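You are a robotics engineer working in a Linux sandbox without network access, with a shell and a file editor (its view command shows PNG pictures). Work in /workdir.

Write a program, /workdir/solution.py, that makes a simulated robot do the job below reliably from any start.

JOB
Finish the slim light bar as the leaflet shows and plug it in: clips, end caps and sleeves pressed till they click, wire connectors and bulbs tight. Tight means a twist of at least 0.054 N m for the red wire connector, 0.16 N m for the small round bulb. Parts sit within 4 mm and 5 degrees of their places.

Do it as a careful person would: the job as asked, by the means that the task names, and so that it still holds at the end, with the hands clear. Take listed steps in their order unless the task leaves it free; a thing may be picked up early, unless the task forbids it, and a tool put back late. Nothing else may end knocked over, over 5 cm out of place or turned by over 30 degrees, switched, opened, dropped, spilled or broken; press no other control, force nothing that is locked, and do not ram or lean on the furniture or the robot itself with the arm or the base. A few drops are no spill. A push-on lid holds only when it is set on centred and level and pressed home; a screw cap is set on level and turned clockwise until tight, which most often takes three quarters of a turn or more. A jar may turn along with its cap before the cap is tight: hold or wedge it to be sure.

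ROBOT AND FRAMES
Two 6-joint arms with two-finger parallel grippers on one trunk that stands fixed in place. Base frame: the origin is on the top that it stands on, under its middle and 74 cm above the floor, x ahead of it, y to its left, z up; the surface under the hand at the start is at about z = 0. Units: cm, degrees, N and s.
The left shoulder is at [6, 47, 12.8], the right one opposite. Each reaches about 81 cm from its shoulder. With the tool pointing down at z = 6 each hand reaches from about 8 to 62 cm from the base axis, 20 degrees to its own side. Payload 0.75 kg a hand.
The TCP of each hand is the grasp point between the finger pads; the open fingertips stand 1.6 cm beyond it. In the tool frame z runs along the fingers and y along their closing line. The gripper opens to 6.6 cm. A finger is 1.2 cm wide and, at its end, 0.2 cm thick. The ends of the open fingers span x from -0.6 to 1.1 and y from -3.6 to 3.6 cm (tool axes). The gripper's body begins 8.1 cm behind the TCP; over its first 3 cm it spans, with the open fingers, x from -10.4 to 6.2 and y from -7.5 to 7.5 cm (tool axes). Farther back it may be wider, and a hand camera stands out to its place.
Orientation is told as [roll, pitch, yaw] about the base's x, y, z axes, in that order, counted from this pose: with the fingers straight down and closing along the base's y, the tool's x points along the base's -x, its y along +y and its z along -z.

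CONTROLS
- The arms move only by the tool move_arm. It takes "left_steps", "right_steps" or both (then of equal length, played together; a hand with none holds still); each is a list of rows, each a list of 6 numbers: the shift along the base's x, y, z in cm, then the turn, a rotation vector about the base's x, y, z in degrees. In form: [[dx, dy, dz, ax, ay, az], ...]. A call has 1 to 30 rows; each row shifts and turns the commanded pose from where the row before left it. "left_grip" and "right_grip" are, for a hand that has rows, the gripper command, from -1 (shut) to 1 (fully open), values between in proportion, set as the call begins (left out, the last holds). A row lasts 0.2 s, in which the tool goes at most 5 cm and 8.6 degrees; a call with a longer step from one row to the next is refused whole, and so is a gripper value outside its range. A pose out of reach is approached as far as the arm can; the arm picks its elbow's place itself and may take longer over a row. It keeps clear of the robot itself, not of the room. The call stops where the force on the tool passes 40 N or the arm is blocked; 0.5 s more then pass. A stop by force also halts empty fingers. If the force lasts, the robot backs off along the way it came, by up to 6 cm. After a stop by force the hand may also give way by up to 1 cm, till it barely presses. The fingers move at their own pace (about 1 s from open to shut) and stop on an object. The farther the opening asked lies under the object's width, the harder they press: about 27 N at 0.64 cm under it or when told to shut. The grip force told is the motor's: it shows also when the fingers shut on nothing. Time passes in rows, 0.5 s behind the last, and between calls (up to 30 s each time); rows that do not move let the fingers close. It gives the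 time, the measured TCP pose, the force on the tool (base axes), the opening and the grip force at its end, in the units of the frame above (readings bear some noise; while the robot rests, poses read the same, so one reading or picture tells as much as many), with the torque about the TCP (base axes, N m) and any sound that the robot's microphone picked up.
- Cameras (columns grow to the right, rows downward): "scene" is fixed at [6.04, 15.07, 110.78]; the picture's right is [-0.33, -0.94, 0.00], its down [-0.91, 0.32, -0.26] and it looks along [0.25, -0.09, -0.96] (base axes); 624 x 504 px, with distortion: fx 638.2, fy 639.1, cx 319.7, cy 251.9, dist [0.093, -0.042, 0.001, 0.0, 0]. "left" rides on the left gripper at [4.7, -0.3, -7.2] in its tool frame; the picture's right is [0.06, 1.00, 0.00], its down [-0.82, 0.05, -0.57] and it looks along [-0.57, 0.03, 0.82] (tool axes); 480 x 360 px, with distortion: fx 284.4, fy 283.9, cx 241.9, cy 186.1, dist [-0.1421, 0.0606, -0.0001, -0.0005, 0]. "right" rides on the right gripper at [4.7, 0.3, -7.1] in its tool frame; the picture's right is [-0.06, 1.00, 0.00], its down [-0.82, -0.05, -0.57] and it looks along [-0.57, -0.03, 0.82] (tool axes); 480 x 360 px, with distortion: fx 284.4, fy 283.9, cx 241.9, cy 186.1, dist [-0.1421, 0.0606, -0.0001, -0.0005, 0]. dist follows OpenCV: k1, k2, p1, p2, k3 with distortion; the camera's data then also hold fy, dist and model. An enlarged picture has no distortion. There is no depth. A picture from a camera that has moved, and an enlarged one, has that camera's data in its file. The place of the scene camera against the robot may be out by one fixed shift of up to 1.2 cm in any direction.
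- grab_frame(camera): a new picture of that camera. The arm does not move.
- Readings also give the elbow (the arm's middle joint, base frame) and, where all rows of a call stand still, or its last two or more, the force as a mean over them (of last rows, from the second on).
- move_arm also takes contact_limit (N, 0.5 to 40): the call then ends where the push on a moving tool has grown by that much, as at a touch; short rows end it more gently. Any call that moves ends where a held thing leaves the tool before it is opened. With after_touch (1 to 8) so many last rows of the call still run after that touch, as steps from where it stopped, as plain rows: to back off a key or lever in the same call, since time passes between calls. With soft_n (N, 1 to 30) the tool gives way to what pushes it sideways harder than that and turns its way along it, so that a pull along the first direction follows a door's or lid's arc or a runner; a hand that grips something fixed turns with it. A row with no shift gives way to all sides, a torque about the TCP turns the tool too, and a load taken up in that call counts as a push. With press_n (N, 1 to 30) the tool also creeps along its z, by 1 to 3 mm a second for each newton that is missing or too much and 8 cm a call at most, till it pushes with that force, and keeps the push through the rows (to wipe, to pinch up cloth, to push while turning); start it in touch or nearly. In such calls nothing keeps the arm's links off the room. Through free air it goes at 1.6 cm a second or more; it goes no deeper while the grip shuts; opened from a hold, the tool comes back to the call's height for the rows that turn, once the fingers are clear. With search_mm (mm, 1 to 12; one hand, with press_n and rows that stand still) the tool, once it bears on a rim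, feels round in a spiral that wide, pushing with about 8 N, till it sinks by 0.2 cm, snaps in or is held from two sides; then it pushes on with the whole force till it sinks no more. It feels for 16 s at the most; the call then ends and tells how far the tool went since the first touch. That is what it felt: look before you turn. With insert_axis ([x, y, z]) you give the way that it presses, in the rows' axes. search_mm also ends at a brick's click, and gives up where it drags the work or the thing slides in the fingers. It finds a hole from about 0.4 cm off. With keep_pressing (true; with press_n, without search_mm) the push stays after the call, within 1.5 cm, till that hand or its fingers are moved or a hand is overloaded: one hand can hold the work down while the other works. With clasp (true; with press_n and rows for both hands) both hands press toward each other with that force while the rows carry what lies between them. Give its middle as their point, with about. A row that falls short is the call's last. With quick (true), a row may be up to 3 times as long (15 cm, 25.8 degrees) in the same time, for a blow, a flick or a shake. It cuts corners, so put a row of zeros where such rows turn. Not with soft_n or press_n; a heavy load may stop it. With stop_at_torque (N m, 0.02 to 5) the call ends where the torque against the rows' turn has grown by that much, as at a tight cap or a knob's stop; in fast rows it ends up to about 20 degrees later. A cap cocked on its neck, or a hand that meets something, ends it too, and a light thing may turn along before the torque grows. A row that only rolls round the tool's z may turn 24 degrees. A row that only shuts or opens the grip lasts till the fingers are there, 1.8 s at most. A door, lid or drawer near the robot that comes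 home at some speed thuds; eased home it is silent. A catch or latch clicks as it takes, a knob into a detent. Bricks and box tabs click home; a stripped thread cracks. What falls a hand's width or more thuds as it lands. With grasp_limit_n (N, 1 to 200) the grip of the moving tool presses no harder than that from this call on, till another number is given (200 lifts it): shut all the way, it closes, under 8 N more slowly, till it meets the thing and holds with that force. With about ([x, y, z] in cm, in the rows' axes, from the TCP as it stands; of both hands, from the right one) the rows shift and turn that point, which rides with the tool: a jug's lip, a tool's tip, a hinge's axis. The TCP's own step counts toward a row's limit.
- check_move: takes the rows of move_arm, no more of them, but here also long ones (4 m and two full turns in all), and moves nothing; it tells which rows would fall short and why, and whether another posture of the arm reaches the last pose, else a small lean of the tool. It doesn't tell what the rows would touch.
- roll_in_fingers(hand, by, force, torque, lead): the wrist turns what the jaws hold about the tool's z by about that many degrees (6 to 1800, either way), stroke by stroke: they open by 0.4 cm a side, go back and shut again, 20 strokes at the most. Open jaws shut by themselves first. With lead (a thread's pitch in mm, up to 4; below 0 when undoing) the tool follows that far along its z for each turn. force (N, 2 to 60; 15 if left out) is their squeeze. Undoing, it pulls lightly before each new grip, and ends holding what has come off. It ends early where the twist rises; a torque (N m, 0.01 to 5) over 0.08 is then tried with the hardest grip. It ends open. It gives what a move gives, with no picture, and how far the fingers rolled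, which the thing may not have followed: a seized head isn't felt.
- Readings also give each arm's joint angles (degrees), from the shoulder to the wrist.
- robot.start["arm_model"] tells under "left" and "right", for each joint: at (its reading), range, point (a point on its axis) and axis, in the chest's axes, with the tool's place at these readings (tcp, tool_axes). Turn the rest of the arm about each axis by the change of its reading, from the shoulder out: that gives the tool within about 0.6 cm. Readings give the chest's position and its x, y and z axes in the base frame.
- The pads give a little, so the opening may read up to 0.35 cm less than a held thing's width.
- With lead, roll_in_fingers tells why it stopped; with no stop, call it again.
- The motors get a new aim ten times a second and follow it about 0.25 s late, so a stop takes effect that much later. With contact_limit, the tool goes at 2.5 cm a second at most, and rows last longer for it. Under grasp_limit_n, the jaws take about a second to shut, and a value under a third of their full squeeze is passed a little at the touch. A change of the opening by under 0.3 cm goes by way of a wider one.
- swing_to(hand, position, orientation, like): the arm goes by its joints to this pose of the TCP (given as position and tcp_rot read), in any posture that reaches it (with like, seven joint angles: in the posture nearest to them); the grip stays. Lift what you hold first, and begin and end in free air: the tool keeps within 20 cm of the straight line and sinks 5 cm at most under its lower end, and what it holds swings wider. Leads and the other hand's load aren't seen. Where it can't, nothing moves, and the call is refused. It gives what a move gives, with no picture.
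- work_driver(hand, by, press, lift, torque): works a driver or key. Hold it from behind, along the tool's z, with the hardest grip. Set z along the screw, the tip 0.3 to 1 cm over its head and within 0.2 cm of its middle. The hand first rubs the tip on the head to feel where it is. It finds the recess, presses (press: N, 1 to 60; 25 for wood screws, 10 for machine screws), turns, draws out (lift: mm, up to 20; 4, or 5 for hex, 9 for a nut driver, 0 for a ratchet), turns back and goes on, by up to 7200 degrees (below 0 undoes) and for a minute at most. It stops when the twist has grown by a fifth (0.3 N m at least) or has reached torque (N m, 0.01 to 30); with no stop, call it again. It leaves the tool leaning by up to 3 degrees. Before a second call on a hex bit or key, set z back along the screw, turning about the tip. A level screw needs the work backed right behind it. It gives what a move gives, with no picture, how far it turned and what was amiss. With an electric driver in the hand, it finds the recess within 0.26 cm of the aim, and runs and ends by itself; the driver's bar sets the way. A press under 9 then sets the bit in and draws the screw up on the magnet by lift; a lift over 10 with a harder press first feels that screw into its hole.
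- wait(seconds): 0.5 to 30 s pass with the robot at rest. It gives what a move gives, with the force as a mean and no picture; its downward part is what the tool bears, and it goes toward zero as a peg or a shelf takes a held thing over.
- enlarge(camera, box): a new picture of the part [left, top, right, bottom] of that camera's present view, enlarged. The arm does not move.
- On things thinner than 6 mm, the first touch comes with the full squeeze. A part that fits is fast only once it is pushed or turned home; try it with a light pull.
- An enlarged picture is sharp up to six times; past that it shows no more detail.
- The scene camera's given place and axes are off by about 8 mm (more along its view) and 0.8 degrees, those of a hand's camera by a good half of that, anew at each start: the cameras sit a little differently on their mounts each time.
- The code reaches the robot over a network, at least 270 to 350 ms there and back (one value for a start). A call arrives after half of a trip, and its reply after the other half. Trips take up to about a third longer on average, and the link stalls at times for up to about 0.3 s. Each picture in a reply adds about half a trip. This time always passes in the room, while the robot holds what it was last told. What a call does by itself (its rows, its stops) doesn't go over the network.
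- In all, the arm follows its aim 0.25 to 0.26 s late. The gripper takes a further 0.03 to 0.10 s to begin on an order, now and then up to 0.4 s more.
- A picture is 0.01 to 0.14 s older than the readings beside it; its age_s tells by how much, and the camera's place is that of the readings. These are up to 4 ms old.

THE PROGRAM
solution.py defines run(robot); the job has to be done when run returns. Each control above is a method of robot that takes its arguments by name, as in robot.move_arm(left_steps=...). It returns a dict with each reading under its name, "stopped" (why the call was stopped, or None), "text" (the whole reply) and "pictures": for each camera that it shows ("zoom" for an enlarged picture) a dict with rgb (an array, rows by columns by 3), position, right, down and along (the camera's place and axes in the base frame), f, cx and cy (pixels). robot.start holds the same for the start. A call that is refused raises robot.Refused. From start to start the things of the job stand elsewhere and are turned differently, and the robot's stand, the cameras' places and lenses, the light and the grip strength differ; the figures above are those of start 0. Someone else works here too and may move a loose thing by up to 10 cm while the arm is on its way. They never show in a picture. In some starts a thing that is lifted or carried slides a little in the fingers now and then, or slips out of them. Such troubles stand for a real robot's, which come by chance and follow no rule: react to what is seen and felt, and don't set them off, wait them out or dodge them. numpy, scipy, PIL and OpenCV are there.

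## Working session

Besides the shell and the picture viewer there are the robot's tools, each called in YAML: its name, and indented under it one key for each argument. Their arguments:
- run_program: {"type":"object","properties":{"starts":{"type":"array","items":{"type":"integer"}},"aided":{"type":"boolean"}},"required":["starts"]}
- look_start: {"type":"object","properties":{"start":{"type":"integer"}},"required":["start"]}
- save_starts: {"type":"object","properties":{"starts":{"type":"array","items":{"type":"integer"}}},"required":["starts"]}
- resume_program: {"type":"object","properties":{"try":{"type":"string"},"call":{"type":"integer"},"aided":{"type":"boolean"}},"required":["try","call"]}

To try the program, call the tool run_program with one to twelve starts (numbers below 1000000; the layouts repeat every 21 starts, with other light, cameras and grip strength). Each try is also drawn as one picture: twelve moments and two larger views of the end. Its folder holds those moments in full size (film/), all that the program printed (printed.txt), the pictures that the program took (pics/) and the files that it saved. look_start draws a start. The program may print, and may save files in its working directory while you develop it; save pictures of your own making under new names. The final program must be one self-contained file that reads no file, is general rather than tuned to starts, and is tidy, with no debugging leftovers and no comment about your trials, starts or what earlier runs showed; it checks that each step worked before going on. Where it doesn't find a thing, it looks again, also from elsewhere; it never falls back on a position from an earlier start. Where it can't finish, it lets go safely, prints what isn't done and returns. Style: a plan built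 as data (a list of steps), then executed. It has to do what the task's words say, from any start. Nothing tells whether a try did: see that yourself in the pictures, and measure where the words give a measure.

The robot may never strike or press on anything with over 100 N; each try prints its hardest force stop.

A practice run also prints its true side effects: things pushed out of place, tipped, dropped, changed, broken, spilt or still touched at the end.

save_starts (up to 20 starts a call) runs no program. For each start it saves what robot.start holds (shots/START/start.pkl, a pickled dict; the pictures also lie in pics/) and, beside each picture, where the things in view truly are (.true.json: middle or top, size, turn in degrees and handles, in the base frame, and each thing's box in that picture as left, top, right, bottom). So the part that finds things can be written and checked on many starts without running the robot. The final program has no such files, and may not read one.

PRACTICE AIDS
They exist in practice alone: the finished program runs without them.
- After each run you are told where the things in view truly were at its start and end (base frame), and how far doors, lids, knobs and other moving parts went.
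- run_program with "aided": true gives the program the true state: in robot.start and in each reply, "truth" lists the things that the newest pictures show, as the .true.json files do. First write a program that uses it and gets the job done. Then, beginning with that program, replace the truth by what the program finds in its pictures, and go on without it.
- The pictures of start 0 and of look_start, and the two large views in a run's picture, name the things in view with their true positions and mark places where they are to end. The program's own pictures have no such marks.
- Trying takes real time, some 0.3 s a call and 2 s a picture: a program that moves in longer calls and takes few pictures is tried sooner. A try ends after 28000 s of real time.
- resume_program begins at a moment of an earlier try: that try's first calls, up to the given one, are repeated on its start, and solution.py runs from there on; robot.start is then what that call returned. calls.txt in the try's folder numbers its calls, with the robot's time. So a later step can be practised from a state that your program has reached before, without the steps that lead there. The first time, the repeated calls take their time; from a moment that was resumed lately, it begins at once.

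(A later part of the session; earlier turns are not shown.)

```bash
cd /workdir/dev; sed -n 1,290p 70_job.py
```

```text
# ---------------------------------------------------------------- looking and getting about

BAR = placed(BOARD + FRAME + CHANNEL)
VIEWS = [(44, 32, 34, 60), (40, 32, 30, 30), (40, 24, 34, 0), (36, 20, 34, -135), (36, 20, 30, -165), (32, 24, 34, -180)]
PARK = (20, 45, 24, 0)


def view_pose(arm, x, y, z, yaw):
    """A pose with the fingers down, in the robot's base; mirrored for the right arm."""
    return pose((x, arm.sign * y, z), turn_z(arm.sign * yaw) @ DOWN)


class Observer:
    """Keeps track of the bar, the hands and the parts."""

    def __init__(self, robot):
        self.arms = [Arm(robot, side) for side in ("left", "right")]
        self.table = None
        self.random = np.random.default_rng(0)

    def swing(self, arm, view):
        arm.follow(eased(arm.q, arm.linkage.joints(view_pose(arm, *view)), arm.linkage))

    def other_views(self):
        return VIEWS + self.random.uniform((-10, -4, -6, -4), (0, 12, -2, 12), np.shape(VIEWS))

    def survey(self, views):
        """Looks over the table with both hands, finds the bar and learns where each hand truly is."""
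        sets = {}
        self.swing(self.arms[0], PARK)
        for arm in self.arms[::-1]:
            sets[arm], arm.calibration = [], None
            for view in views:
                self.swing(arm, view)
                sets[arm].append(arm.look())
            if arm is self.arms[1]:
                self.swing(arm, PARK)
        pictures = [picture for own in sets.values() for picture in own]
        base = inverse(rough_bar(pictures))
        for arm, own in sets.items():
            self.calibrate(arm, own, base)
        self.table = Table(self.arms[0].calibration.base(), [arm.linkage.shoulder for arm in self.arms])
        self.table.find_leaflet(pictures)
        self.table.find_clutter(pictures)
        for kind in KINDS:
            self.table.find(kind, pictures)
        LOG("survey", PARTS(self))

    def calibrate(self, arm, pictures, base):
        known = arm.calibration = Calibration(arm.linkage, arm.told_mount, base)
        known.learn(None, fit_model([(picture, known.mount()) for picture in pictures], finger_outline(arm.gap),
                                    np.eye(4), known.doubt(None)))
        for picture in pictures:
            picture.screens = moved(fingers(arm.gap), inverse(known.mount()))
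        for picture in sorted(pictures, key=lambda p: -Outline(p, BAR, inverse(known.camera(p.q))).weights.sum()):
            fit = fit_model([(picture, known.camera(picture.q))], BAR, np.eye(4), known.doubt(picture.q))
            LOG("   bar %.2f/%.0f/%.1f" % (fit.quality, fit.support, fit.strain))
            if fit.quality > 0.5 and fit.support > 40 and (fit.strain < 2.5 or len(known.records) < 3):
                known.learn(picture.q, fit)
        if len(known.records) < 3:
            raise Trouble("the bar was not found")
        for picture in pictures:
            picture.camera = known.camera(picture.q)
        arm.tints = surface_tints(pictures)
        for picture in pictures:
            picture.tints = arm.tints

    def observe(self, arm):
        """A picture. What it shows of the bar goes into the calibration and sets the camera's pose."""
        picture = arm.look()
        known, things, sights = arm.calibration, self.table.things(), [(picture, picture.camera)]
        fit = fit_model(sights, BAR, np.eye(4), known.doubt(arm.q, (0.08, 0.2)), things, count=0)
        if fit.quality < 0.6:
            wide = fit_model(sights, BAR, np.eye(4), known.doubt(arm.q, (0.3, 0.5)), things, count=2)
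            LOG("   bar narrow %.2f wide %.2f" % (fit.quality, wide.quality))
            fit = wide if wide.quality > fit.quality + 0.1 else fit
        LOG("   bar %.2f/%.0f/%.1f" % (fit.quality, fit.support, fit.strain),
            step_to(inverse(fit.frame) @ arm.tool, arm.tool))
        SHOW("bar", picture, BAR, inverse(picture.camera) @ fit.frame, things)
        if fit.quality > 0.45 and fit.support > 40:
            known.anchor(arm.q, fit)
            picture.camera = known.camera(arm.q)
        return picture

    def park(self, arm):
        parked = arm.calibration.base() @ view_pose(arm, *PARK)
        if length(arm.tool[:3, 3] - parked[:3, 3]) > 8:
            arm.follow(way_to(arm, Relief(self.table.model()), parked))

    def travel(self, arm, goal, gap=None):
        for other in self.arms:
            other.calibration.local = np.eye(4)
            if other is not arm:
                self.park(other)
        arm.follow(way_to(arm, Relief(self.table.model()), goal), gap=gap)

    def sight(self, arm, part):
        """Finds a loose part anew in a close picture."""
        picture = self.observe(arm)
        seen = self.table.judge(part.kind, [picture], self.table.model([part])[1:], part.frame)
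        LOG("   sight %.2f" % seen.trust, step_to(seen.frame, part.frame), TRUTH(self, part, seen.frame))
        SHOW("sight", picture, part.kind.model, inverse(picture.camera) @ seen.frame)
        if seen.trust < 0.3:
            part.state = "lost"
            raise Trouble(f"the {part.kind.name} is not where it was")
        part.frame, part.trust = seen.frame, seen.trust

    def feel(self, arm):
        """Measures how the held part lies in the fingers, where it may have slid or turned."""
        picture, kind, mount = self.observe(arm), arm.part.kind, arm.calibration.mount()
        picture.screens = moved(fingers(arm.gap), inverse(mount))
        around = moved(self.table.model(), inverse(arm.tool))

        def fitted(guess, spread, count):
            return fit_model([(picture, mount)], kind.model, guess, adjoint(inverse(guess)) @ np.diag(spread),
                             around, count=count)
        slight = (0.12, 0.04, 0.12, 1, 2, 1)
        fit = fitted(arm.hold, slight, 2 if arm.clearness == 1 else 0)
        if fit.quality < arm.clearness - 0.07:
            wide = fitted(arm.hold, (0.5, 0.05, 0.5, 2, 10, 2), 3)
            LOG("   feel narrow %.2f wide %.2f" % (fit.quality, wide.quality), step_to(wide.frame, arm.hold))
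            if wide.quality > fit.quality + 0.1 and wide.support > 0.9 * fit.support:
                fit = fitted(wide.frame, slight, 0)
        LOG("   feel %.2f/%.0f/%.1f" % (fit.quality, fit.support, fit.strain), step_to(fit.frame, arm.hold),
            TRUTH(self, arm.part, arm.tool @ fit.frame))
        SHOW("feel", picture, kind.model, inverse(mount) @ fit.frame, moved(around, inverse(fit.frame)))
        if fit.extent > 15:  # else it is hidden, and taken to lie as before
            if fit.quality < 0.3:
                raise Trouble(f"the {kind.name} is not seen in the fingers")
            arm.hold, arm.clearness = fit.frame, fit.quality

    def look_around(self, place):
        """Pictures of a place from a few sides."""
        relief, pictures = Relief(self.table.model()), []
        views = [(arm, pose(place, turn_z(yaw) @ turn_y(lean) @ DOWN) @ pose((3.6, 0, -18)))
                 for arm in self.arms for yaw in range(0, 360, 30) for lean in (-30, -15, 0, 15, 30)]
        costs = [effort(arm, relief, shifted(tool, -3 * Z), Arm.OPEN, 4) for arm, tool in views]
        arm = views[np.argmin(costs)][0]
        for index in np.argsort(costs):
            eye = (views[index][1] @ arm.calibration.mount())[:3, 3]
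            if (views[index][0] is arm and costs[index] < 20 and len(pictures) < 3
                    and all(length(eye - picture.camera[:3, 3]) > 8 for picture in pictures)):
                self.travel(arm, views[index][1], Arm.OPEN)
                pictures.append(self.observe(arm))
        return pictures

    def look_over(self):
        """New pictures of the whole table, each time from other places."""
        pictures = []
        for arm, view in product(self.arms, self.other_views()):
            self.travel(arm, arm.calibration.base() @ view_pose(arm, *view), Arm.OPEN)
            pictures.append(self.observe(arm))
        return pictures

    def seek(self, kind):
        """Looks for the missing or doubtful parts of a kind: around where they last were, then everywhere."""
        table = self.table
        lost = table.of(kind, "lost") + [part for part in table.of(kind, "loose") if part.trust < 0.48]
        table.parts = [part for part in table.parts if part not in lost]
        for part in lost:
            pictures = self.look_around(part.middle * (1, 1, 0))
            seen = table.judge(kind, pictures, table.model()[1:], part.frame)
            LOG("seek there", seen.middle, seen.trust)
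            if seen.trust > 0.55:
                table.parts.append(seen)
            else:
                table.find(kind, pictures)
                LOG("seek near", [(p.middle, round(p.trust, 2)) for p in table.last])
        if table.missing(kind):
            table.find(kind, self.look_over())
            LOG("seek all", [(p.middle, round(p.trust, 2)) for p in table.last])


# ---------------------------------------------------------------- handling the parts

class Worker(Observer):
    def __init__(self, robot):
        super().__init__(robot)
        self.fitted = {}  # for each step that was begun, its part
        self.finished = set()
        self.unheard = 0  # latches that were pressed again without a click

    def stations(self, relief):
        """Clear, level spots between the arms, the best first."""
        table = self.table
        spots = carry(table.base, list(product(np.arange(11, 32, 1.5), np.arange(-12, 13, 1.5), [0])))
        spots[:, 2] = table.floors.height(spots)
        level = np.all([table.floors.height(spots + 2.2 * turn_z(a)[:, 0]) == spots[:, 2] for a in range(0, 360, 45)], 0)
        room = sum(relief.height(spots, margin) <= spots[:, 2] + 1 for margin in (3, 4, 5, 6.5, 8))
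        cost = np.linalg.norm(spots - carry(table.base, (21, 0, 0)), axis=1) / 5 - room
        return [spots[i] for i in np.argsort(cost) if level[i] and room[i]]

    def route(self, part, step):
        """The first carry toward a part's place. Where that pays, the part is put down on the way: turned, or stood up."""
        kind, relief = part.kind, Relief(self.table.model([part]))
        start = Stop(relief, spins(kind, part.frame))
        onward = [(Stop(relief, spins(kind, pose(step.place)), step.entry + 1), None)]
        best = best_carry(self.arms, kind, start, onward)
        spots = self.stations(relief)[:1] if kind not in (COVER, PLUG) else []
        upright = [kind.resting(*spot, yaw) for spot in spots for yaw in range(0, 180, 30 if kind.turns else 180)]
        if kind is PLUG:  # its cord keeps it beside the outlet
            spots = [(-11, y, BOARD_TOP) for y in (-26, -21)]
        rest = np.argmax([abs(turn(rest)[2] @ part.frame[2, :3]) for rest in kind.rests])
        as_it_lies = [kind.resting(*spot, yaw, rest) for spot in spots for yaw in range(0, 360, 30)]
        near = [frame for frame in as_it_lies if angle_between(frame[:3, 2], part.frame[:3, 2]) < 65]
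        for frames, enough in ((upright, 8), (near, 25), (as_it_lies, 55)):
            if best.cost > enough:
                stops = [Stop(relief, spins(kind, frame)) for frame in frames]
                carries = [best_carry(self.arms, kind, stop, onward, best.cost) for stop in stops]
                onward += [(stop, after) for stop, after in zip(stops, carries) if after.arm]
                best = best_carry(self.arms, kind, start, onward)
        return best

    def pick(self, arm, part, grasp, slack=0.45):
        """Lifts a loose part, which may turn out narrower than the grasp by the slack."""
        arm.shunned.append(part.frame @ grasp.frame)  # till this has worked
        self.travel(arm, within_reach(arm, backed(part.frame @ grasp.frame, 8)), Arm.OPEN)
        self.sight(arm, part)
        top = carry(part.frame, part.kind.points)[:, 2].max()
        tool = part.frame @ grasp.frame
        above = (top + 0.9 - carry(tool, FINGER[:4])[:, 2].min()) / -tool[2, 2]
        arm.follow(arm.line(backed(tool, above)))
        self.sight(arm, part)
        tool = part.frame @ grasp.frame
        part.state = "lost"  # till the fingers have it
        arm.follow(arm.line(backed(tool, above - 0.5), 0.2), gap=grasp.opening)
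        arm.follow(arm.line(tool, 0.5))
        arm.grip(0, grasp_limit_n=200)
        LOG("   gripped", arm.gap, arm.reply[arm.side + "_grasp_force"], step_to(arm.tool, tool))
        if not -slack < arm.gap - grasp.width < 0.25:
            raise Trouble(f"the fingers missed the {part.kind.name}")
        hold = inverse(arm.tool) @ part.frame
        arm.part, arm.hold, arm.clearness = part, shifted(hold, -carry(hold, part.kind.middle)[1] * Y), 1
        part.state, arm.taken = "held", arm.tool
        arm.follow(arm.line(shifted(arm.tool, 3 * Z)))

    def draw_out(self, part):
        """Takes a part that no proper grasp reaches as if it were round, and leaves it on a clear spot."""
        relief, points = Relief(self.table.model([part])), carry(part.frame, part.kind.points) - part.middle
        width = min(2 * np.linalg.norm(points[:, :2], axis=1).max(), 5.8)
        lump = replace(part.kind, turns=0, grips=[(UPRIGHT, 0.3 * Z, width, 0.9)])
        ends = [(Stop(relief, spins(lump, pose(spot - points[:, 2].min() * Z))), None) for spot in self.stations(relief)[:1]]
        plan = best_carry(self.arms, lump, Stop(relief, spins(lump, pose(part.middle))), ends)
        LOG("draw out", ROUTE(plan))
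        if not plan.arm or part.kind in (COVER, PLUG):
            raise Trouble(f"no way was found to bring the {part.kind.name} to its place")
        arm, end = plan.arm, plan.end @ plan.grasp.frame
        self.pick(arm, part, Grasp(inverse(part.frame) @ plan.start @ plan.grasp.frame, width), width - 0.8)
        self.travel(arm, shifted(end, 2.5 * Z))
        self.observe(arm)
        arm.follow(arm.line(shifted(end, 0.1 * Z), 0.5))
        self.release(arm, "lost")

    def poise(self, arm, goals, height):
        """Brings the held part to stand so high over the easiest of these poses, and gives that pose."""
        cost, goal = Stop(Relief(self.table.model()), goals, height + 0.5).easiest(arm, Grasp(inverse(arm.hold), arm.gap))
        LOG("poise", round(cost, 1), six_of(goal))
        if cost == math.inf:
            raise Trouble(f"the {arm.part.kind.name} lies badly in the fingers")
        self.travel(arm, shifted(goal, (height + 2) * Z) @ inverse(arm.hold))
        for extra in (0.8, 0):
            self.feel(arm)
            arm.follow(arm.line(shifted(goal, (height + extra) * Z) @ inverse(arm.hold), 0.5))
        self.feel(arm)
        return goal

    def release(self, arm, state, frame=None):
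        part = arm.part
        part.frame, part.state, arm.part = arm.held if frame is None else frame, state, None
        self.let_go(arm)

    def let_go(self, arm):
        arm.grip(min(arm.gap + 1.2, Arm.OPEN))
        arm.follow(arm.line(within_reach(arm, backed(arm.tool, 4), 20)))

    def put_down(self, arm, goals):
        goal = self.poise(arm, goals, 0.5)
        arm.push(shifted(goal, -0.1 * Z) @ inverse(arm.hold), 1)
        LOG("   put down", step_to(arm.held, goal), TRUTH(self, arm.part, arm.held))
        self.release(arm, "loose", shifted(arm.held, (goal - arm.held)[2, 3] * Z))

    def fetch(self, step):
        """Picks up the part that is most easily brought to the step's place, and gives the arm that holds it."""
        kind = step.kind
        for _ in range(4):
            self.seek(kind)
            routes = {part: self.route(part, step) for part in self.table.of(kind, "loose")}
            if not routes:
```

```bash
cd /workdir/dev; sed -n 291,540p 70_job.py
```

```text
                raise Trouble(f"no {kind.name} was found")
            part = min(routes, key=lambda part: (length((part.middle - step.place)[:2]) > kind.radius + 1, routes[part].cost))
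            first = routes[part]
            LOG("route", kind.name, part.middle, ROUTE(first))
            if not first.arm:
                self.draw_out(part)
                continue
            part.frame = first.start
            self.pick(first.arm, part, first.grasp)
            self.feel(first.arm)
            first.arm.shunned.pop()
            if not first.after:
                return first.arm
            self.put_down(first.arm, spins(kind, first.end))
        raise Trouble(f"the {kind.name} could not be brought to its place")

    def press_home(self, arm, step, goal):
        """Sinks the part bit by bit and pushes harder only when it stalls. Tells whether it got home."""
        level, arm.clicked = 0, False
        for _ in range(20):
            before = arm.held[2, 3] - goal[2, 3]
            arm.push(shifted(goal, (before - np.clip(before, 0.15, 0.55)) * Z) @ inverse(arm.hold), step.pushes[level])
            LOG("push", step.pushes[level], step_to(arm.held, goal), arm.force, arm.clicked)
            if step.clicks and arm.clicked:
                return True
            self.feel(arm)
            miss = step_to(arm.held, goal)
            LOG("felt", miss)
            if length(miss[:2]) > 0.7 or length(miss[3:5]) > 8:
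                return False
            if miss[2] < 0.05 * step.pushes[level] and not step.clicks:
                return True
            if before - miss[2] < 0.15 or miss[2] < 0.15:
                level += 1
                on_rim = miss[2] > max(step.entry - 0.25, 0.35)
                if level == len(step.pushes) or on_rim and step.pushes[level] > 9:
                    return False
        return False

    def set_on(self, arm, step, goal):
        """Lowers the cover in a few light strokes, for a push from the side unlatches the end caps."""
        for height, force in zip((step.entry - 1.1, 1, -0.1, -0.1, -0.1), (0, *step.pushes)):
            arm.push(shifted(goal, height * Z) @ inverse(arm.hold), force)
            self.feel(arm)
            miss = step_to(arm.held, goal)
            LOG("set on", force, miss)
            if miss[2] < 0.25 or length(miss[3:5]) > 1.8 or self.open_latches() > 0:
                return miss[2] < 0.25
        return False

    def confirm(self, arm, goal):
        """Pushes on past the click and opens the fingers; again and harder if the latch lets go at that."""
        for force in (9, 14, 18):
            arm.grip(0)
            arm.push(shifted(goal, -0.15 * Z) @ inverse(arm.hold), force)
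            LOG("confirm", force, step_to(arm.held, goal), arm.gap, arm.clicked, TRUTH(self, arm.part, arm.held))
            arm.grip(min(arm.gap + 1.2, Arm.OPEN))
            if arm.clicked:
                return
        raise Trouble(f"the {arm.part.kind.name} does not stay latched")

    def insert(self, arm, step):
        for _ in range(3):
            goal = self.poise(arm, spins(step.kind, pose(step.place)), step.entry + 0.3)
            LOG("poised", step_to(arm.held, goal), arm.q)
            if (self.set_on if step.kind is COVER else self.press_home)(arm, step, goal):
                if step.clicks:
                    self.confirm(arm, goal)
                self.fitted = {other: part for other, part in self.fitted.items() if part is not arm.part} | {step: arm.part}
                self.release(arm, "fitted", goal)
                return
            arm.follow(arm.line(shifted(goal, (step.entry + 1.5) * Z) @ inverse(arm.hold), 0.5))
            self.feel(arm)
            if step.kind is COVER and self.open_latches() > 0:
                break
        raise Trouble(f"the {step.kind.name} did not go home")

    def latching(self):
        return [part for step, part in self.fitted.items() if step.clicks and part.state == "fitted"]

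    def open_latches(self):
        return len(self.latching()) - self.unheard - sum(arm.latches for arm in self.arms)

    def press_on(self, part, force):
        """Presses a fitted part with the shut fingertips, if they can get at it and it is still at its place."""
        seat, spot = part.frame, (2.45 * (part.kind is SLEEVE), 0, part.kind.points[:, 2].max())
        tips = Grasp(pose(spot, DOWN) @ pose((-PAD_X, 0, -FINGER[0, 2] - 0.4)), 0)
        stop = Stop(Relief(self.table.model([part])), [turned(seat, yaw * Z) for yaw in range(0, 360, 30)], 2)
        arm = min(self.arms, key=lambda arm: stop.easiest(arm, tips)[0])
        cost, frame = stop.easiest(arm, tips)
        if cost == math.inf:
            return
        tool = frame @ tips.frame
        self.travel(arm, within_reach(arm, backed(tool, 4)), Arm.OPEN)
        self.sight(arm, part)
        if length(part.middle - carry(seat, part.kind.middle)) > 0.6:
            part.state = "loose"
            return
        part.frame = seat
        arm.follow(arm.line(backed(tool, 1), 0.5), gap=0)
        self.observe(arm)
        arm.follow(arm.line(tool, 0.5))
        arm.push(backed(tool, -0.5), force)
        LOG("press on", part.kind.name, force, step_to(arm.tool, tool), self.open_latches())
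        arm.follow(arm.line(backed(tool, 2), 0.5))

    def mend_latches(self, place):
        """Presses on the parts around a place till each latch that was heard to let go has taken again."""
        parts = sorted(self.latching(), key=lambda part: (part.kind is CLIP, length(part.middle - place)))
        for force, part in product((6, 12, 18), parts):
            if self.open_latches() > 0 and part.state == "fitted":
                self.press_on(part, force)
        LOG("latches", self.open_latches(), self.unheard)
        self.unheard += self.open_latches()

    def gauge(self, arm, part, step):
        """How far a threaded part has sunk below its place. If it is not seen there, it is lost."""
        picture, start = self.observe(arm), pose(step.place)
        fit = fit_model([(picture, picture.camera)], part.kind.model, shifted(start, -step.thread.pitch * Z),
                        np.diag([0.03, 0.03, 0.4, 0.5, 0.5, 0.01]), self.table.model([part]), count=1)
        LOG("   gauge %.2f/%.0f/%.1f" % (fit.quality, fit.support, fit.strain), step_to(fit.frame, start), TRUTH(self, part, fit.frame))
        SHOW("gauge", picture, part.kind.model, inverse(picture.camera) @ fit.frame)
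        if fit.quality < 0.3:
            part.state = "lost"
            raise Trouble(f"the {part.kind.name} is not at its place")
        return start[2, 3] - fit.frame[2, 3]

    def tighten(self, part, step, fresh):
        """Screws a part down: a fresh one in long strokes, then in nudges till it bears the twist asked for."""
        thread, (_, touch, width, depth) = step.thread, step.kind.grips[0]
        opening = min(width + 1, Arm.OPEN)

        def grasp_pose(arm, angle):
            tool = pose(step.place + touch + (depth - thread.pitch * np.clip(angle / 360, 0, 2)) * Z, DOWN)
            return turned(tool, Z * (arm.joints(tool)[5] + Arm.STROKE))
        arm = min(self.arms, key=lambda arm: max(65 - arm.joints(grasp_pose(arm, 0))[2], 0)
                  + length(arm.tool[:3, 3] - step.place) / 20)
        self.travel(arm, backed(grasp_pose(arm, 0), 4.5), opening)
        sunk = self.gauge(arm, part, step)
        angle, run = (0, thread.run) if fresh else (360 * sunk / thread.pitch, 0)
        arm.follow(arm.line(backed(grasp_pose(arm, angle), 2.8), 0.5))
        self.observe(arm)
        twists = [0, 0]
        for stroke in range(7):
            if stroke:
                arm.grip(opening)
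                arm.roll(grasp_pose(arm, angle), -Arm.STROKE, quick=True)
            arm.follow(arm.line(grasp_pose(arm, angle), 0.5))
            arm.grip(0, grasp_limit_n=thread.squeeze)
            LOG("grip", arm.gap, arm.reply[arm.side + "_grasp_force"], step_to(arm.tool, grasp_pose(arm, angle))[:3], TRUTH(self, part, part.frame))
            firm = arm.gap
            if abs(firm - width) > 0.4:
                break
            while arm.q[5] < Arm.STROKE - 12 and arm.gap > firm - 0.17:
                by = min(max(run - angle, 12), Arm.STROKE - arm.q[5])
                angle += by
                arm.roll(grasp_pose(arm, angle), arm.q[5] + by, 7 if angle < 360 else 3)
                twists.append(arm.twist() - Arm.FRICTION if angle > run - 1 else 0)
                LOG("   twist", round(angle), round(arm.twist(), 3), arm.gap, step_to(arm.tool, grasp_pose(arm, angle))[:3], TRUTH(self, part, part.frame))
                if np.mean(twists[-3:]) > thread.torque and angle > run + 20:
                    self.let_go(arm)
                    if self.gauge(arm, part, step) < thread.pitch:
                        raise Trouble(f"the {step.kind.name} jammed before it was down")
                    part.frame = pose(np.subtract(step.place, 2 * thread.pitch * Z))
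                    return
        raise Trouble(f"the {step.kind.name} did not get tight")

    def put_back(self, arm):
        """Lays the held part down where it was taken, also if it cannot be made out in the fingers."""
        try:
            self.put_down(arm, [arm.part.frame])
        except Trouble:
            if arm.gap > 0.5:
                self.travel(arm, shifted(arm.taken, 3 * Z))
                arm.follow(arm.line(shifted(arm.taken, 0.4 * Z), 0.5))
                self.release(arm, "lost")

    def recover(self):
        """Frees the hands after a mishap."""
        for arm in self.arms if self.table else []:
            with suppress(Trouble):
                if arm.part:
                    arm.grip(0)
                    if arm.gap > 0.5:
                        self.put_back(arm)
            with suppress(Trouble):
                if arm.part:
                    self.release(arm, "lost")
                elif arm.tool[2, 3] < 16:
                    self.let_go(arm)

    def in_place(self, step):
        return step in self.fitted and self.fitted[step].state == "fitted"

    def undone(self, plan):
        return [step for step in plan if step not in self.finished or not self.in_place(step)]

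    def perform(self, step):
        self.finished.discard(step)
        fresh = not self.in_place(step)
        if fresh:
            self.insert(self.fetch(step), step)
        if step.thread:
            self.tighten(self.fitted[step], step, fresh)
        self.finished.add(step)

    def attempt(self, action, *arguments):
        """Tells what went wrong, if anything did, once the hands are free again."""
        try:
            action(*arguments)
        except (Trouble, ValueError) as trouble:
            LOG("TROUBLE", TRACE(trouble))
            self.recover()
            return Trouble(trouble)

    def prepare(self):
        """Finds the bar, if need be from other places, and then every part."""
        for views in (VIEWS, self.other_views(), self.other_views()):
            trouble = self.attempt(self.survey, views)
            if not trouble:
                break
        else:
            raise trouble
        for kind in KINDS:
            self.attempt(self.seek, kind)

    def execute(self, plan):
        """Always works on the first step that is not done, or has come undone."""
        tries = dict.fromkeys(plan, 0)
        while self.undone(plan):
            step = self.undone(plan)[0]
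            BEGIN(self, step, tries[step])
            tries[step] += 1
            trouble = self.attempt(self.perform, step)
            for _ in range(3):
                if self.open_latches():
                    self.attempt(self.mend_latches, step.place)
            if step in self.undone(plan) and tries[step] >= 6:
                raise trouble or Trouble(f"the {step.kind.name} does not stay at its place")
            if not trouble:
                for arm in self.arms:
                    arm.shunned = []

    def withdraw(self):
        for arm in self.arms * 2 if self.table else []:
            self.attempt(self.park, arm)
```

```bash
cd /workdir/dev; cat 45_kinds.py 55_bar.py 60_table.py 65_grasp.py
```

```text
@dataclass(eq=False)
class Kind:
    """A kind of part. Its frame lies in the middle of its foot, with z up when it is fitted."""
    name: str
    count: int
    solids: list
    colour: str
    turns: int  # how many of its turns about z look alike; 0 if it is round
    rests: list  # the turns in which it may lie on the table, the usual one first
    grips: list  # (turn of the hand from closing along y, point of touch, width there, the touch's z in the tool's frame)

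    def __post_init__(self):
        self.model = placed(self.solids)
        self.points = np.vstack([solid.skin for solid in self.solids])
        bodies = [solid for solid in self.solids if isinstance(solid, Solid)]
        self.middle = np.average([body.centre for body in bodies], 0, [body.hull.volume for body in bodies]) * Z
        self.radius = np.linalg.norm(self.points - self.middle, axis=1).max()

    def resting(self, x, y, ground, yaw=0, rest=0):
        rotation = turn_z(yaw) @ turn(self.rests[rest])
        lowest = ((self.points - self.middle) @ rotation[2]).min()
        return pose((x, y, ground - lowest), rotation) @ pose(-self.middle)


UPRIGHT, FLAT, ON_END, ACROSS = (0, 0, 0), (90, 0, 0), (0, 90, 0), (0, 0, 90)
CLIP = Kind("clip", 2, [box(span(0, 1.19), span(0, 0.69), (0.63, 1.9)),
                        *(box((0.41 * side, 1.16 * side), span(0, 0.66), (0, 0.63)) for side in (-1, 1))],
            "yellow", 2, [UPRIGHT, FLAT, ON_END], [(ACROSS, 1.35 * Z, 2.4, 0.95), (UPRIGHT, 1.35 * Z, 1.4, 0.95)])
CONNECTOR = Kind("connector", 2, [Round(0, 0, (0, 0.8), 0.67, 0.66, rims=(True, False)),
                                  Round(0, 0, (0.8, 2.22), 0.68, 0.465, weight=0.4, rims=(False, False)),
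                                  Round(0, 0, (2.22, 2.4), 0.42, 0.338, rims=(False, True))],
                 "red", 0, [UPRIGHT, (95, 0, 0)], [(UPRIGHT, 0.9 * Z, 1.3, 0.9)])
CAP = Kind("end cap", 2, [box(span(0, 2.89), span(0, 0.79), (1.5, 3.6)), box(span(0, 0.5), span(0, 0.79), (0.73, 1.5)),
                          *(box((0.5 * side, 2.89 * side), span(0, 0.79), (0, 1.5)) for side in (-1, 1))],
           "grey", 2, [UPRIGHT, FLAT],
           [(UPRIGHT, 2.4 * Z, 1.6, 0.3), (ACROSS, 2.4 * Z, 5.8, 0.3), (FLAT, (1.1, 0, 1.8), 3.6, 0.9)])
COVER = Kind("cover", 1, [box(span(0, 2.9), span(0, 23.19), (0, 3.6)), *(Mark([(0, y, 3.601)], 1.88, 2) for y in SOCKETS)],
             "brass", 2, [UPRIGHT], [(ACROSS, 2.3 * Z, 5.8, 0.3)])
SLEEVE = Kind("sleeve", 4, [Tube(0, 0, (0, 2.19), 2.475)], "yellow", 0, [UPRIGHT], [(UPRIGHT, 1.3 * Z, 4.95, 0.7)])
BULB = Kind("bulb", 4, [Ball((0, 0, 5.31), 2.58), Round(0, 0, (0.24, 2.14), 1.255, rims=(True, False)),
                        Round(0, 0, (2.14, 3.4), 1.21, 1.74), Round(0, 0, (0, 0.24), 0.5, weight=0)],
            "grey", 0, [UPRIGHT, (78, 0, 0)], [(UPRIGHT, 5.31 * Z, 5.16, 0.3)])
PLUG = Kind("plug", 1, [Pebble(span(0, 0.85), span(0, 1.235), (1.59, 1.88), 0.08),
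                        Pebble(span(0, 0.75), span(0, 1.145), (1.6, 3.48), 0.28),
                        Pebble(span(0, 0.53), span(0, 0.77), (3.2, 4.98), 0.17),
                        *(Pebble(span(0, 0.62), span(0, 0.87), span(z, 0.08), 0.06, 24) for z in (3.88, 4.23, 4.58)),
                        *(Pebble(span(0, 0.31), span(y, 0.06), (0, 1.65), 0.03) for y in (-0.637, 0.637))],
            "grey", 2, [ON_END], [(UPRIGHT, 2.65 * Z, 2.24, 1.0)])
KINDS = (COVER, BULB, SLEEVE, PLUG, CAP, CLIP, CONNECTOR)  # the big ones hide the small ones, so they are sought first

# The leaflet leans back from its lower edge, on a stand.
LEAFLET = placed([Solid([(x + d, y, z) for d in (0, 0.1) for y in (-21, 21) for x, z in ((0, 0.1), (14.7, 25.8))])])
LEAFLET_ROOM = [box((x, 26), span(0, 21.2), (0, min(1.76 * (x + 1.5), 26)), 0) for x in np.arange(0, 15, 1.5)]


# ---------------------------------------------------------------- finding the bar

def from_above(picture, image, grid, height):
    """The image as it lies on a surface over this grid of (x, y), and where the picture shows that surface."""
    points = carry(inverse(picture.camera), np.dstack([grid, np.broadcast_to(height, grid.shape[:2])]))
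    pixels = picture.project(points)
    return sampled(image, pixels), picture.shows(points) & (sampled(picture.clear(), pixels) > 0.5)


def surface_tints(pictures):
    """The chroma of the wood and of the board in the pictures of one camera."""
    grid = np.dstack(np.meshgrid(np.arange(-28.0, 17), np.arange(-44.0, 45), indexing="ij"))
    on_board = np.all((grid > BOARD[0].corners.min(0)[:2]) & (grid < BOARD[0].corners.max(0)[:2]), -1)
    views = [from_above(picture, picture.chroma(), grid, BOARD_TOP * on_board) for picture in pictures]
    return [np.median(np.vstack([chroma[seen & where] for chroma, seen in views]), 0)
            for where in (~on_board, on_board & (grid[..., 0] > 4))]


def rough_bar(pictures):
    """The bar's frame in the robot's base: where its board covers the most blue."""
    xs, ys = np.arange(0.0, 75), np.arange(-65.0, 65)
    total, count = 0, 0
    for picture in pictures:
        blue = (picture.smooth[..., 2] - picture.smooth[..., 0]) / (picture.smooth.sum(2) + 30)
        blue, seen = from_above(picture, blue, np.dstack(np.meshgrid(xs, ys, indexing="ij")), BOARD_TOP)
        total, count = total + blue * seen, count + seen
    blue = total / np.maximum(count, 1)
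    low, high = np.percentile(blue[count > 0], (25, 92))
    blue = np.clip((blue - low) / (high - low) - 0.4, -0.4, 0.6) * (count > 0)
    grid = np.dstack(np.meshgrid(np.arange(-30.0, 31), np.arange(-50.0, 51), indexing="ij"))
    best = []
    for yaw in range(-10, 11):
        own = grid @ turn_z(yaw)[:2, :2]
        inside = np.all((own > BOARD[0].corners.min(0)[:2]) & (own < BOARD[0].corners.max(0)[:2]), -1)
        score = cv2.filter2D(blue, -1, inside / inside.sum(), borderType=cv2.BORDER_CONSTANT)
        i, j = np.unravel_index(score.argmax(), score.shape)
        best.append((score[i, j] - 0.0005 * yaw ** 2, xs[i], ys[j], yaw))
    _, x, y, yaw = max(best)
    return pose((x, y, 0), turn_z(yaw))


# ---------------------------------------------------------------- what stands on the table

@dataclass(eq=False)
class Part:
    kind: Kind
    frame: np.ndarray
    trust: float  # how well its last picture bore it out, from 0 to 1
    state: str = "loose"  # or "held", "fitted", "lost"

    @property
    def middle(self):
        return carry(self.frame, self.kind.middle)

    @property
    def model(self):
        return moved(self.kind.model, self.frame)


def disc(radius):
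    return cv2.getStructuringElement(cv2.MORPH_ELLIPSE, (2 * round(radius) + 1,) * 2)


class Relief:
    """The height of things on the table, and the same widened by some margins."""
    CELL, CORNER, SHAPE = 0.2, np.array([-60, -80]), (600, 800)

    def __init__(self, model):
        self.maps = {0: np.zeros(self.SHAPE, np.float32)}
        bodies = [carry(frame, solid.corners) for solid, frame in model if isinstance(solid, Solid)]
        for corners in sorted(bodies, key=lambda corners: corners[:, 2].max()):
            cells = ((corners[:, 1::-1] - self.CORNER[::-1]) / self.CELL).round().astype(np.int32)
            cv2.fillConvexPoly(self.maps[0], cv2.convexHull(cells), float(corners[:, 2].max()))

    def height(self, points, margin=0):
        if margin not in self.maps:
            self.maps[margin] = cv2.dilate(self.maps[0], disc(margin / self.CELL))
        cells = np.clip(((points[..., :2] - self.CORNER) / self.CELL).round().astype(int), 0, np.subtract(self.SHAPE, 1))
        return self.maps[margin][cells[..., 0], cells[..., 1]]

    def headroom(self, points, margin=0):
        return float((points[..., 2] - self.height(points, margin)).min())


class Table:
    """All that is known to stand on the table, in the bar's frame."""
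    CELL = 0.4

    def __init__(self, base, shoulders):
        self.base = base  # the robot's base
        feet = [Round(x, y, z, radius, weight=0) for x, y, _ in shoulders for z, radius in (((0, 2.5), 11.5), ((0, 16), 8.5))]
        self.robot = placed(feet + [Round(0, 0, (0, 8), 6, weight=0), Round(0, 0, (0, 90), 3, weight=0)], base)
        self.fixtures = []  # a model of the leaflet and of heaps
        self.parts = []
        self.floors = Relief(placed([BOARD[0], FRAME[0]]))
        xs, ys = np.arange(-4, 76, self.CELL), np.arange(-62, 62, self.CELL)
        self.grid = np.dstack(np.meshgrid(xs, ys, indexing="ij")) + base[:2, 3]
        self.ground = self.floors.height(self.grid)
        self.clutter = np.zeros(self.ground.shape, bool)

    def of(self, kind, state):
        return [part for part in self.parts if part.kind is kind and part.state == state]

    def missing(self, kind):
        return kind.count - sum(part.kind is kind for part in self.parts)

    def things(self, without=()):
        """A model of everything but the bar and its board."""
        parts = [part for part in self.parts if part.state != "held" and part not in without]
        return self.robot + self.fixtures + [item for part in parts for item in part.model]

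    def model(self, without=()):
        return placed(BOARD + FRAME + CHANNEL) + self.things(without)

    def find_leaflet(self, pictures):
        sights = [(picture, picture.camera) for picture in pictures]
        fits = [fit_model(sights, LEAFLET, pose((19, y, 0)), np.diag([1.2, 2.5, 0.01, 0.01, 0.3, 2]), count=1)
                for y in range(-16, 17, 8)]
        self.fixtures += placed(LEAFLET_ROOM, max(fits, key=lambda fit: fit.quality).frame)

    def vote(self, pictures, colour, level, others=()):
        """For each cell of the table, how far the pictures agree on this colour at this height over it."""
        total, weight = 0, 0.25
        for picture in pictures:
            free = ~picture.covered(others, inverse(picture.camera), 1)
            found, seen = from_above(picture, np.dstack([picture.colour(colour), free]), self.grid, self.ground + level)
            near = seen * found[..., 1] * 15 / np.linalg.norm(self.grid - picture.camera[:2, 3], axis=2).clip(15)
            total, weight = total + near * found[..., 0], weight + near
        return np.float32(total / weight)

    def find_clutter(self, pictures):
        """Big patches that are not bare table: a cloth, the floor beyond the edge."""
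        covered = np.uint8((self.vote(pictures, "bare", 0) < 0.2) & (self.ground == 0))
        self.clutter = cv2.dilate(cv2.erode(covered, disc(4.5 / self.CELL)), disc(5.5 / self.CELL)) > 0
        cloth = np.uint8(self.clutter & (self.vote(pictures, "yellow", 4) > 0.4))
        count, patches = cv2.connectedComponents(cv2.morphologyEx(cloth, cv2.MORPH_CLOSE, disc(1 / self.CELL)))
        for cells in (self.grid[patches == patch] for patch in range(1, count)):
            if len(cells) * self.CELL ** 2 > 50:
                rim = cells[ConvexHull(cells).vertices]
                self.fixtures += placed([Solid([(x, y, z) for x, y in rim for z in (0, 7)], 0)])

    def likely_spots(self, kind, pictures, others, count):
        """Where the pictures agree on a patch of the part's colour and size, as (x, y, yaw)."""
        share = self.vote(pictures, kind.colour, carry(kind.resting(0, 0, 0), kind.middle)[2], others) * ~self.clutter
        half = np.array({COVER: (2.9, 23.2), BULB: (2.3, 2.3), SLEEVE: (2.9, 2.9), CAP: (1.6, 1.6)}.get(kind, (0.8, 0.8)))
        reach = np.arange(-round((half.max() + 3) / self.CELL), round((half.max() + 3) / self.CELL) + 1) * self.CELL
        around = np.dstack(np.meshgrid(reach, reach, indexing="ij"))
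        yaws = np.arange(-90, 90, 3) if kind is COVER else [0]
        scores = []
        for yaw in yaws:
            outside = ((np.abs(around @ turn_z(yaw)[:2, :2]) - half).max(2) if kind is COVER
                       else np.linalg.norm(around, axis=2) - half[0])
            inner = (outside <= 0) & (outside > (-1.1 if kind is SLEEVE else -9))
            rim = (outside > 1) & (outside < 2.5) | (outside < -1.7) & (kind is SLEEVE)
            scores.append(cv2.filter2D(share, -1, inner / inner.sum() - rim / rim.sum(), borderType=cv2.BORDER_CONSTANT))
        score, yaw = np.max(scores, 0), np.take(yaws, np.argmax(scores, 0))
        spots = []
        while len(spots) < count and score.max() > 0.05:
            best = np.unravel_index(score.argmax(), score.shape)
            spots.append((*self.grid[best], yaw[best]))
            score[np.linalg.norm(self.grid - self.grid[best], axis=2) < half[0] + 1.6] = 0
        return spots

    def leeway(self, kind, frame, shift, spin):
        """A basis for how a part may lie off this resting pose: more if it lies across an edge."""
        points = carry(frame, kind.points)
        foot = points[points[:, 2] < points[:, 2].min() + 1]
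        step = self.floors.height(foot, 0.4).max() > self.floors.height(foot).min()
        lying = kind.turns == 0 and frame[2, 2] < 0.7
        tilt = 9 if step else 5 if lying else 0.6
        tilts = (min(tilt, 1.5), tilt) if kind is COVER else (tilt, tilt)
        spread = np.diag([shift, shift, 0.3 if step else 0.07, *tilts, spin if kind.turns or lying else 0.01])
        return adjoint(inverse(frame) @ pose(carry(frame, kind.middle))) @ spread

    def judge(self, kind, pictures, others, guess, shift=0.4, spin=8):
        """Fits a part near the guess. Gives it with how far it is to be believed."""
        place = carry(guess, kind.middle)
        others = [(solid, frame) for solid, frame in others
                  if length(carry(frame, solid.centre) - place) < (solid.radius or 0) + kind.radius + 12]
        fit = fit_model([(picture, picture.camera) for picture in pictures], kind.model, guess,
                        self.leeway(kind, guess, shift, spin), others, count=1)
        inside, spill, area = 0, 0, 5
        for picture in pictures:
            in_camera, eye = inverse(picture.camera), picture.camera[:3, 3]
            around = round(1.5 * picture.focus[0] / length(eye - place))
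            own, near, far = (picture.covered(kind.model, in_camera @ fit.frame, margin) & (picture.clear() > 0)
                              for margin in (0, 2, around))
            nearer = [item for item in others if hidden([item], carry(fit.frame, kind.points), eye, -0.1).any()]
            own, far = own & ~picture.covered(nearer, in_camera, 1), far & ~picture.covered(others, in_camera, 1)
            colour = picture.colour(kind.colour)
            inside, spill, area = inside + colour[own].sum(), spill + colour[far & ~near].sum(), area + own.sum()
        match = min(inside / area / (0.3 if kind is SLEEVE else 0.6), 1) ** 0.5 * (1 - min(0.7 * spill / area, 0.5))
        within_cover = sum(solid.holds(carry(inverse(frame) @ fit.frame, kind.points), 0.1).mean()
                           for solid, frame in others if solid is COVER.solids[0])
        trust = fit.quality * match * fit.support / (fit.support + 3) - 0.003 * fit.strain ** 2 - 3 * within_cover
        return Part(kind, fit.frame, trust)

    def identify(self, kind, pictures, others, spot):
        """The best fit of a part near this spot, over all its ways to lie."""
        place = np.array([*spot[:2], float(self.floors.height(np.array(spot[:2])))])
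        pictures = sorted((p for p in pictures if p.sees(place + kind.middle, others) or kind is COVER),
                          key=lambda p: length(p.camera[:3, 3] - place))[:6 if kind is COVER else 3]
        parts = []
        for rest, rotation in enumerate(kind.rests):
            upright = turn(rotation)[2, 2] ** 2 > 0.9
            yaws = [spot[2]] if kind is COVER else [0] if upright and not kind.turns else range(0, 180 if upright else 360, 20)
            guesses = [slide(pictures, kind, kind.resting(*place, yaw, rest)) for yaw in yaws]
            for rank, (_, guess) in enumerate(sorted(guesses, key=lambda item: -item[0])):
                if rank < (2 if upright else 3) or 0.3 < max(part.trust for part in parts) < 0.55:
                    parts.append(self.judge(kind, pictures, others, guess, spin=2 if kind is COVER else 8))
                    parts[-1].trust -= 0.02 if rest else 0
        self.last_all = parts
        best = max(parts, key=lambda part: part.trust)
        best.trust = best.trust if len(pictures) > 1 else min(best.trust, 0.45)  # one picture may mislead
        return best

    def find(self, kind, pictures):
        """Adds the parts of this kind that are not known yet, as far as the pictures show them."""
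        wanted = self.missing(kind)
        others, found = self.model()[1:], []
        for spot in self.likely_spots(kind, pictures, others, wanted + 4):
            if sum(part.trust > 0.55 for part in found) < wanted:
                part = self.identify(kind, pictures, others, spot)
                if all(length(part.middle - other.middle) > min(kind.radius, 3) for other in found):
                    found.append(part)
        found.sort(key=lambda part: -part.trust)
        self.last = found
        self.parts += [part for part in found[:wanted] if part.trust > 0.4]


def slide(pictures, kind, guess):
    """Slides a part over the table to where its outline best meets the edges: the score and that pose."""
    steps = np.linspace(-1, 1, 11) * np.clip(0.6 * kind.radius, 0.8, 2.5)
    shifts = np.array(list(product(steps, steps)))
    score = np.zeros(len(shifts))
    for picture in pictures:
        in_camera = inverse(picture.camera) @ guess
        outline = Outline(picture, kind.model, in_camera, spacing=3)
        if len(outline.points):
            pixels, normals, rates = outline.linearised(in_camera, np.r_[guess[:2, :3].T, np.zeros((3, 2))])
            blur = int(np.clip(0.7 * np.abs(rates).max() * (steps[1] - steps[0]), 1, 5))
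            found = sampled(picture.directions(blur), pixels + np.einsum("nik,hk->hni", rates, shifts))
            doubled = np.c_[normals[:, 0] ** 2 - normals[:, 1] ** 2, 2 * normals.prod(1)]
            score += np.einsum("hnk,nk,n->h", found, doubled, outline.weights) / (outline.weights.sum() + 10)
    return score.max(), shifted(guess, (*shifts[score.argmax()], 0))


# ---------------------------------------------------------------- choosing grasps and ways

def backed(tool, distance):
    return tool @ pose((0, 0, -distance))


def within_reach(arm, tool, bend=30):
    """The pose, drawn toward the shoulder as far as the arm needs to reach it with its elbow bent."""
    inward = unit((carry(arm.calibration.base(), arm.linkage.shoulder) - tool[:3, 3]) * (1, 1, 0))
    for _ in range(60):
        if arm.joints(tool)[2] > bend:
            break
        tool = shifted(tool, 0.5 * inward)
    return tool


@dataclass(eq=False)
class Grasp:
    frame: np.ndarray  # the tool's pose in the part's frame
    width: float
    cost: float = 0

    @property
    def opening(self):
        return round(min(self.width + 1.2, Arm.OPEN), 1)


@lru_cache
def grasps(kind):
    """All ways to hold a part, the best first: leaning about the closing line, and less deep near the table."""
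    found = []
    for rank, (way, touch, width, depth) in enumerate(kind.grips):
        for lean, back in product(range(-150, 151, 5), np.linspace(0, 1.35 - depth, 4)):
            frame = pose(touch, turn(way) @ turn_y(lean) @ DOWN) @ pose((-PAD_X, 0, -depth - back))
            found.append(Grasp(frame, width, 0.5 * rank + abs(lean) / 8 + 3 * back))
    return sorted(found, key=lambda grasp: grasp.cost)


def spins(kind, frame):
    """The poses of a part that look like this one."""
    return [frame @ pose(rotation=turn_z(yaw)) for yaw in range(0, 360, 360 // (kind.turns or 24))]


def effort(arm, relief, tool, gap, rise):
    """How awkward a pose is for the hand, which must also be able to rise from it; inf if it won't do."""
    tilt, roll = angle_between(tool[:3, 2], -Z), abs(math.degrees(math.asin(tool[2, 1])))
    if tilt > 65 or roll > 30:
        return math.inf
    cost = (tilt / 40) ** 2 + (roll / 10) ** 2
    for weight, height in ((0.3, rise), (1, 0)):
        q = arm.joints(shifted(tool, height * Z))
        if not arm.linkage.allows(q, 3):
            return math.inf
        cost += weight * ((max(55 - q[2], 0) / 12) ** 2 + abs(q[5]) / 300 + max(q[2] - 150, 0) / 10)
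    room = arm.linkage.clearance(q)
    if room < 0.3:
        return math.inf
    cost += 4 * max(2 - room, 0) + 8 * sum(length(step_to(tool, bad) / (3, 3, 3, 25, 25, 25)) < 1 for bad in arm.shunned)
    points = carry(tool, hand_points(gap))
    cost += 6 * (relief.headroom(carry(tool, SIGHT), 0.3) < 0)
    for margin, penalty in ((1.2, 0), (0.6, 0.5), (0.3, 2), (0, 8)):
        if relief.headroom(points, margin) > 0.1:
            return cost + penalty
    return math.inf


class Stop:
    """Poses that will all do for a part, with room for the hand to rise from them."""

    def __init__(self, relief, frames, rise=3):
        self.relief, self.frames, self.rise = relief, frames, rise
        self.known = {}

    def easiest(self, arm, grasp):
        """The pose that the hand holds most easily: (effort, pose)."""
        if (arm, grasp) not in self.known:
            efforts = [effort(arm, self.relief, frame @ grasp.frame, grasp.opening, self.rise) for frame in self.frames]
            self.known[arm, grasp] = min(efforts), self.frames[np.argmin(efforts)]
        return self.known[arm, grasp]


@dataclass
class Carry:
    """One arm takes a part from one pose to another, and the carry after it takes it on from there."""
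    cost: float  # of the whole way on
    arm: Arm = None
    grasp: Grasp = None
    start: np.ndarray = None
    end: np.ndarray = None
    after: "Carry" = None


def best_carry(arms, kind, start, onward, limit=60):
    """The cheapest way from a stop by one of the others, each given with the carry that leads on from it."""
    best = Carry(limit)
    for grasp, arm, (stop, after) in product(grasps(kind), arms, onward):
        cost = grasp.cost + (after.cost + 4 if after else 0)
        if cost < best.cost:
            taking, first = start.easiest(arm, grasp)
            if cost + taking < best.cost:
                giving, last = stop.easiest(arm, grasp)
                if cost + taking + giving < best.cost:
                    best = Carry(cost + taking + giving, arm, grasp, first, last, after)
    return best


def eased(start, end, linkage):
    """Joint readings from one posture to another, gathering and losing speed gently."""
    distance = length(linkage.tool(end)[:3, 3] - linkage.tool(start)[:3, 3])
    count = int(max(np.abs(end - start).max() / 5.2, distance / 3)) + 2
    return [start + (end - start) * (0.5 - 0.5 * math.cos(math.pi * k / count)) for k in range(1, count + 1)]


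def way_to(arm, relief, goal):
    """Joint readings that take the hand to the goal, rising as far as the things between need."""
    start, points, best = arm.tool, arm.points(), (math.inf, None)

    def lack(path, margin, room):
        return max([0] + [room - relief.headroom(carry(arm.calibration.tool(q), points), margin) for q in path])
    low = min(start[2, 3], goal[2, 3])
    for height in [-math.inf, *np.arange(low + 2, low + 24, 2)]:
        a, b = (end if height <= end[2, 3] else within_reach(arm, shifted(end, (height - end[2, 3]) * Z))
                for end in (start, goal))
        middle = eased(arm.joints(a), arm.joints(b), arm.linkage)
        ends = [arm.line(a, 2.5) if a is not start else [], arm.line(goal, 2.5, b) if b is not goal else []]
        want = (lack(middle, 2, 1.5) + lack(ends[0][1:], 0.3, -0.5) + lack(ends[1], 0.3, -0.5)
                + max(0, *(0.2 - arm.linkage.clearance(q) for q in middle)))
        if want < best[0] - 0.05:
            best = want, ends[0] + middle + ends[1]
        if not want:
            break
    return best[1]
```

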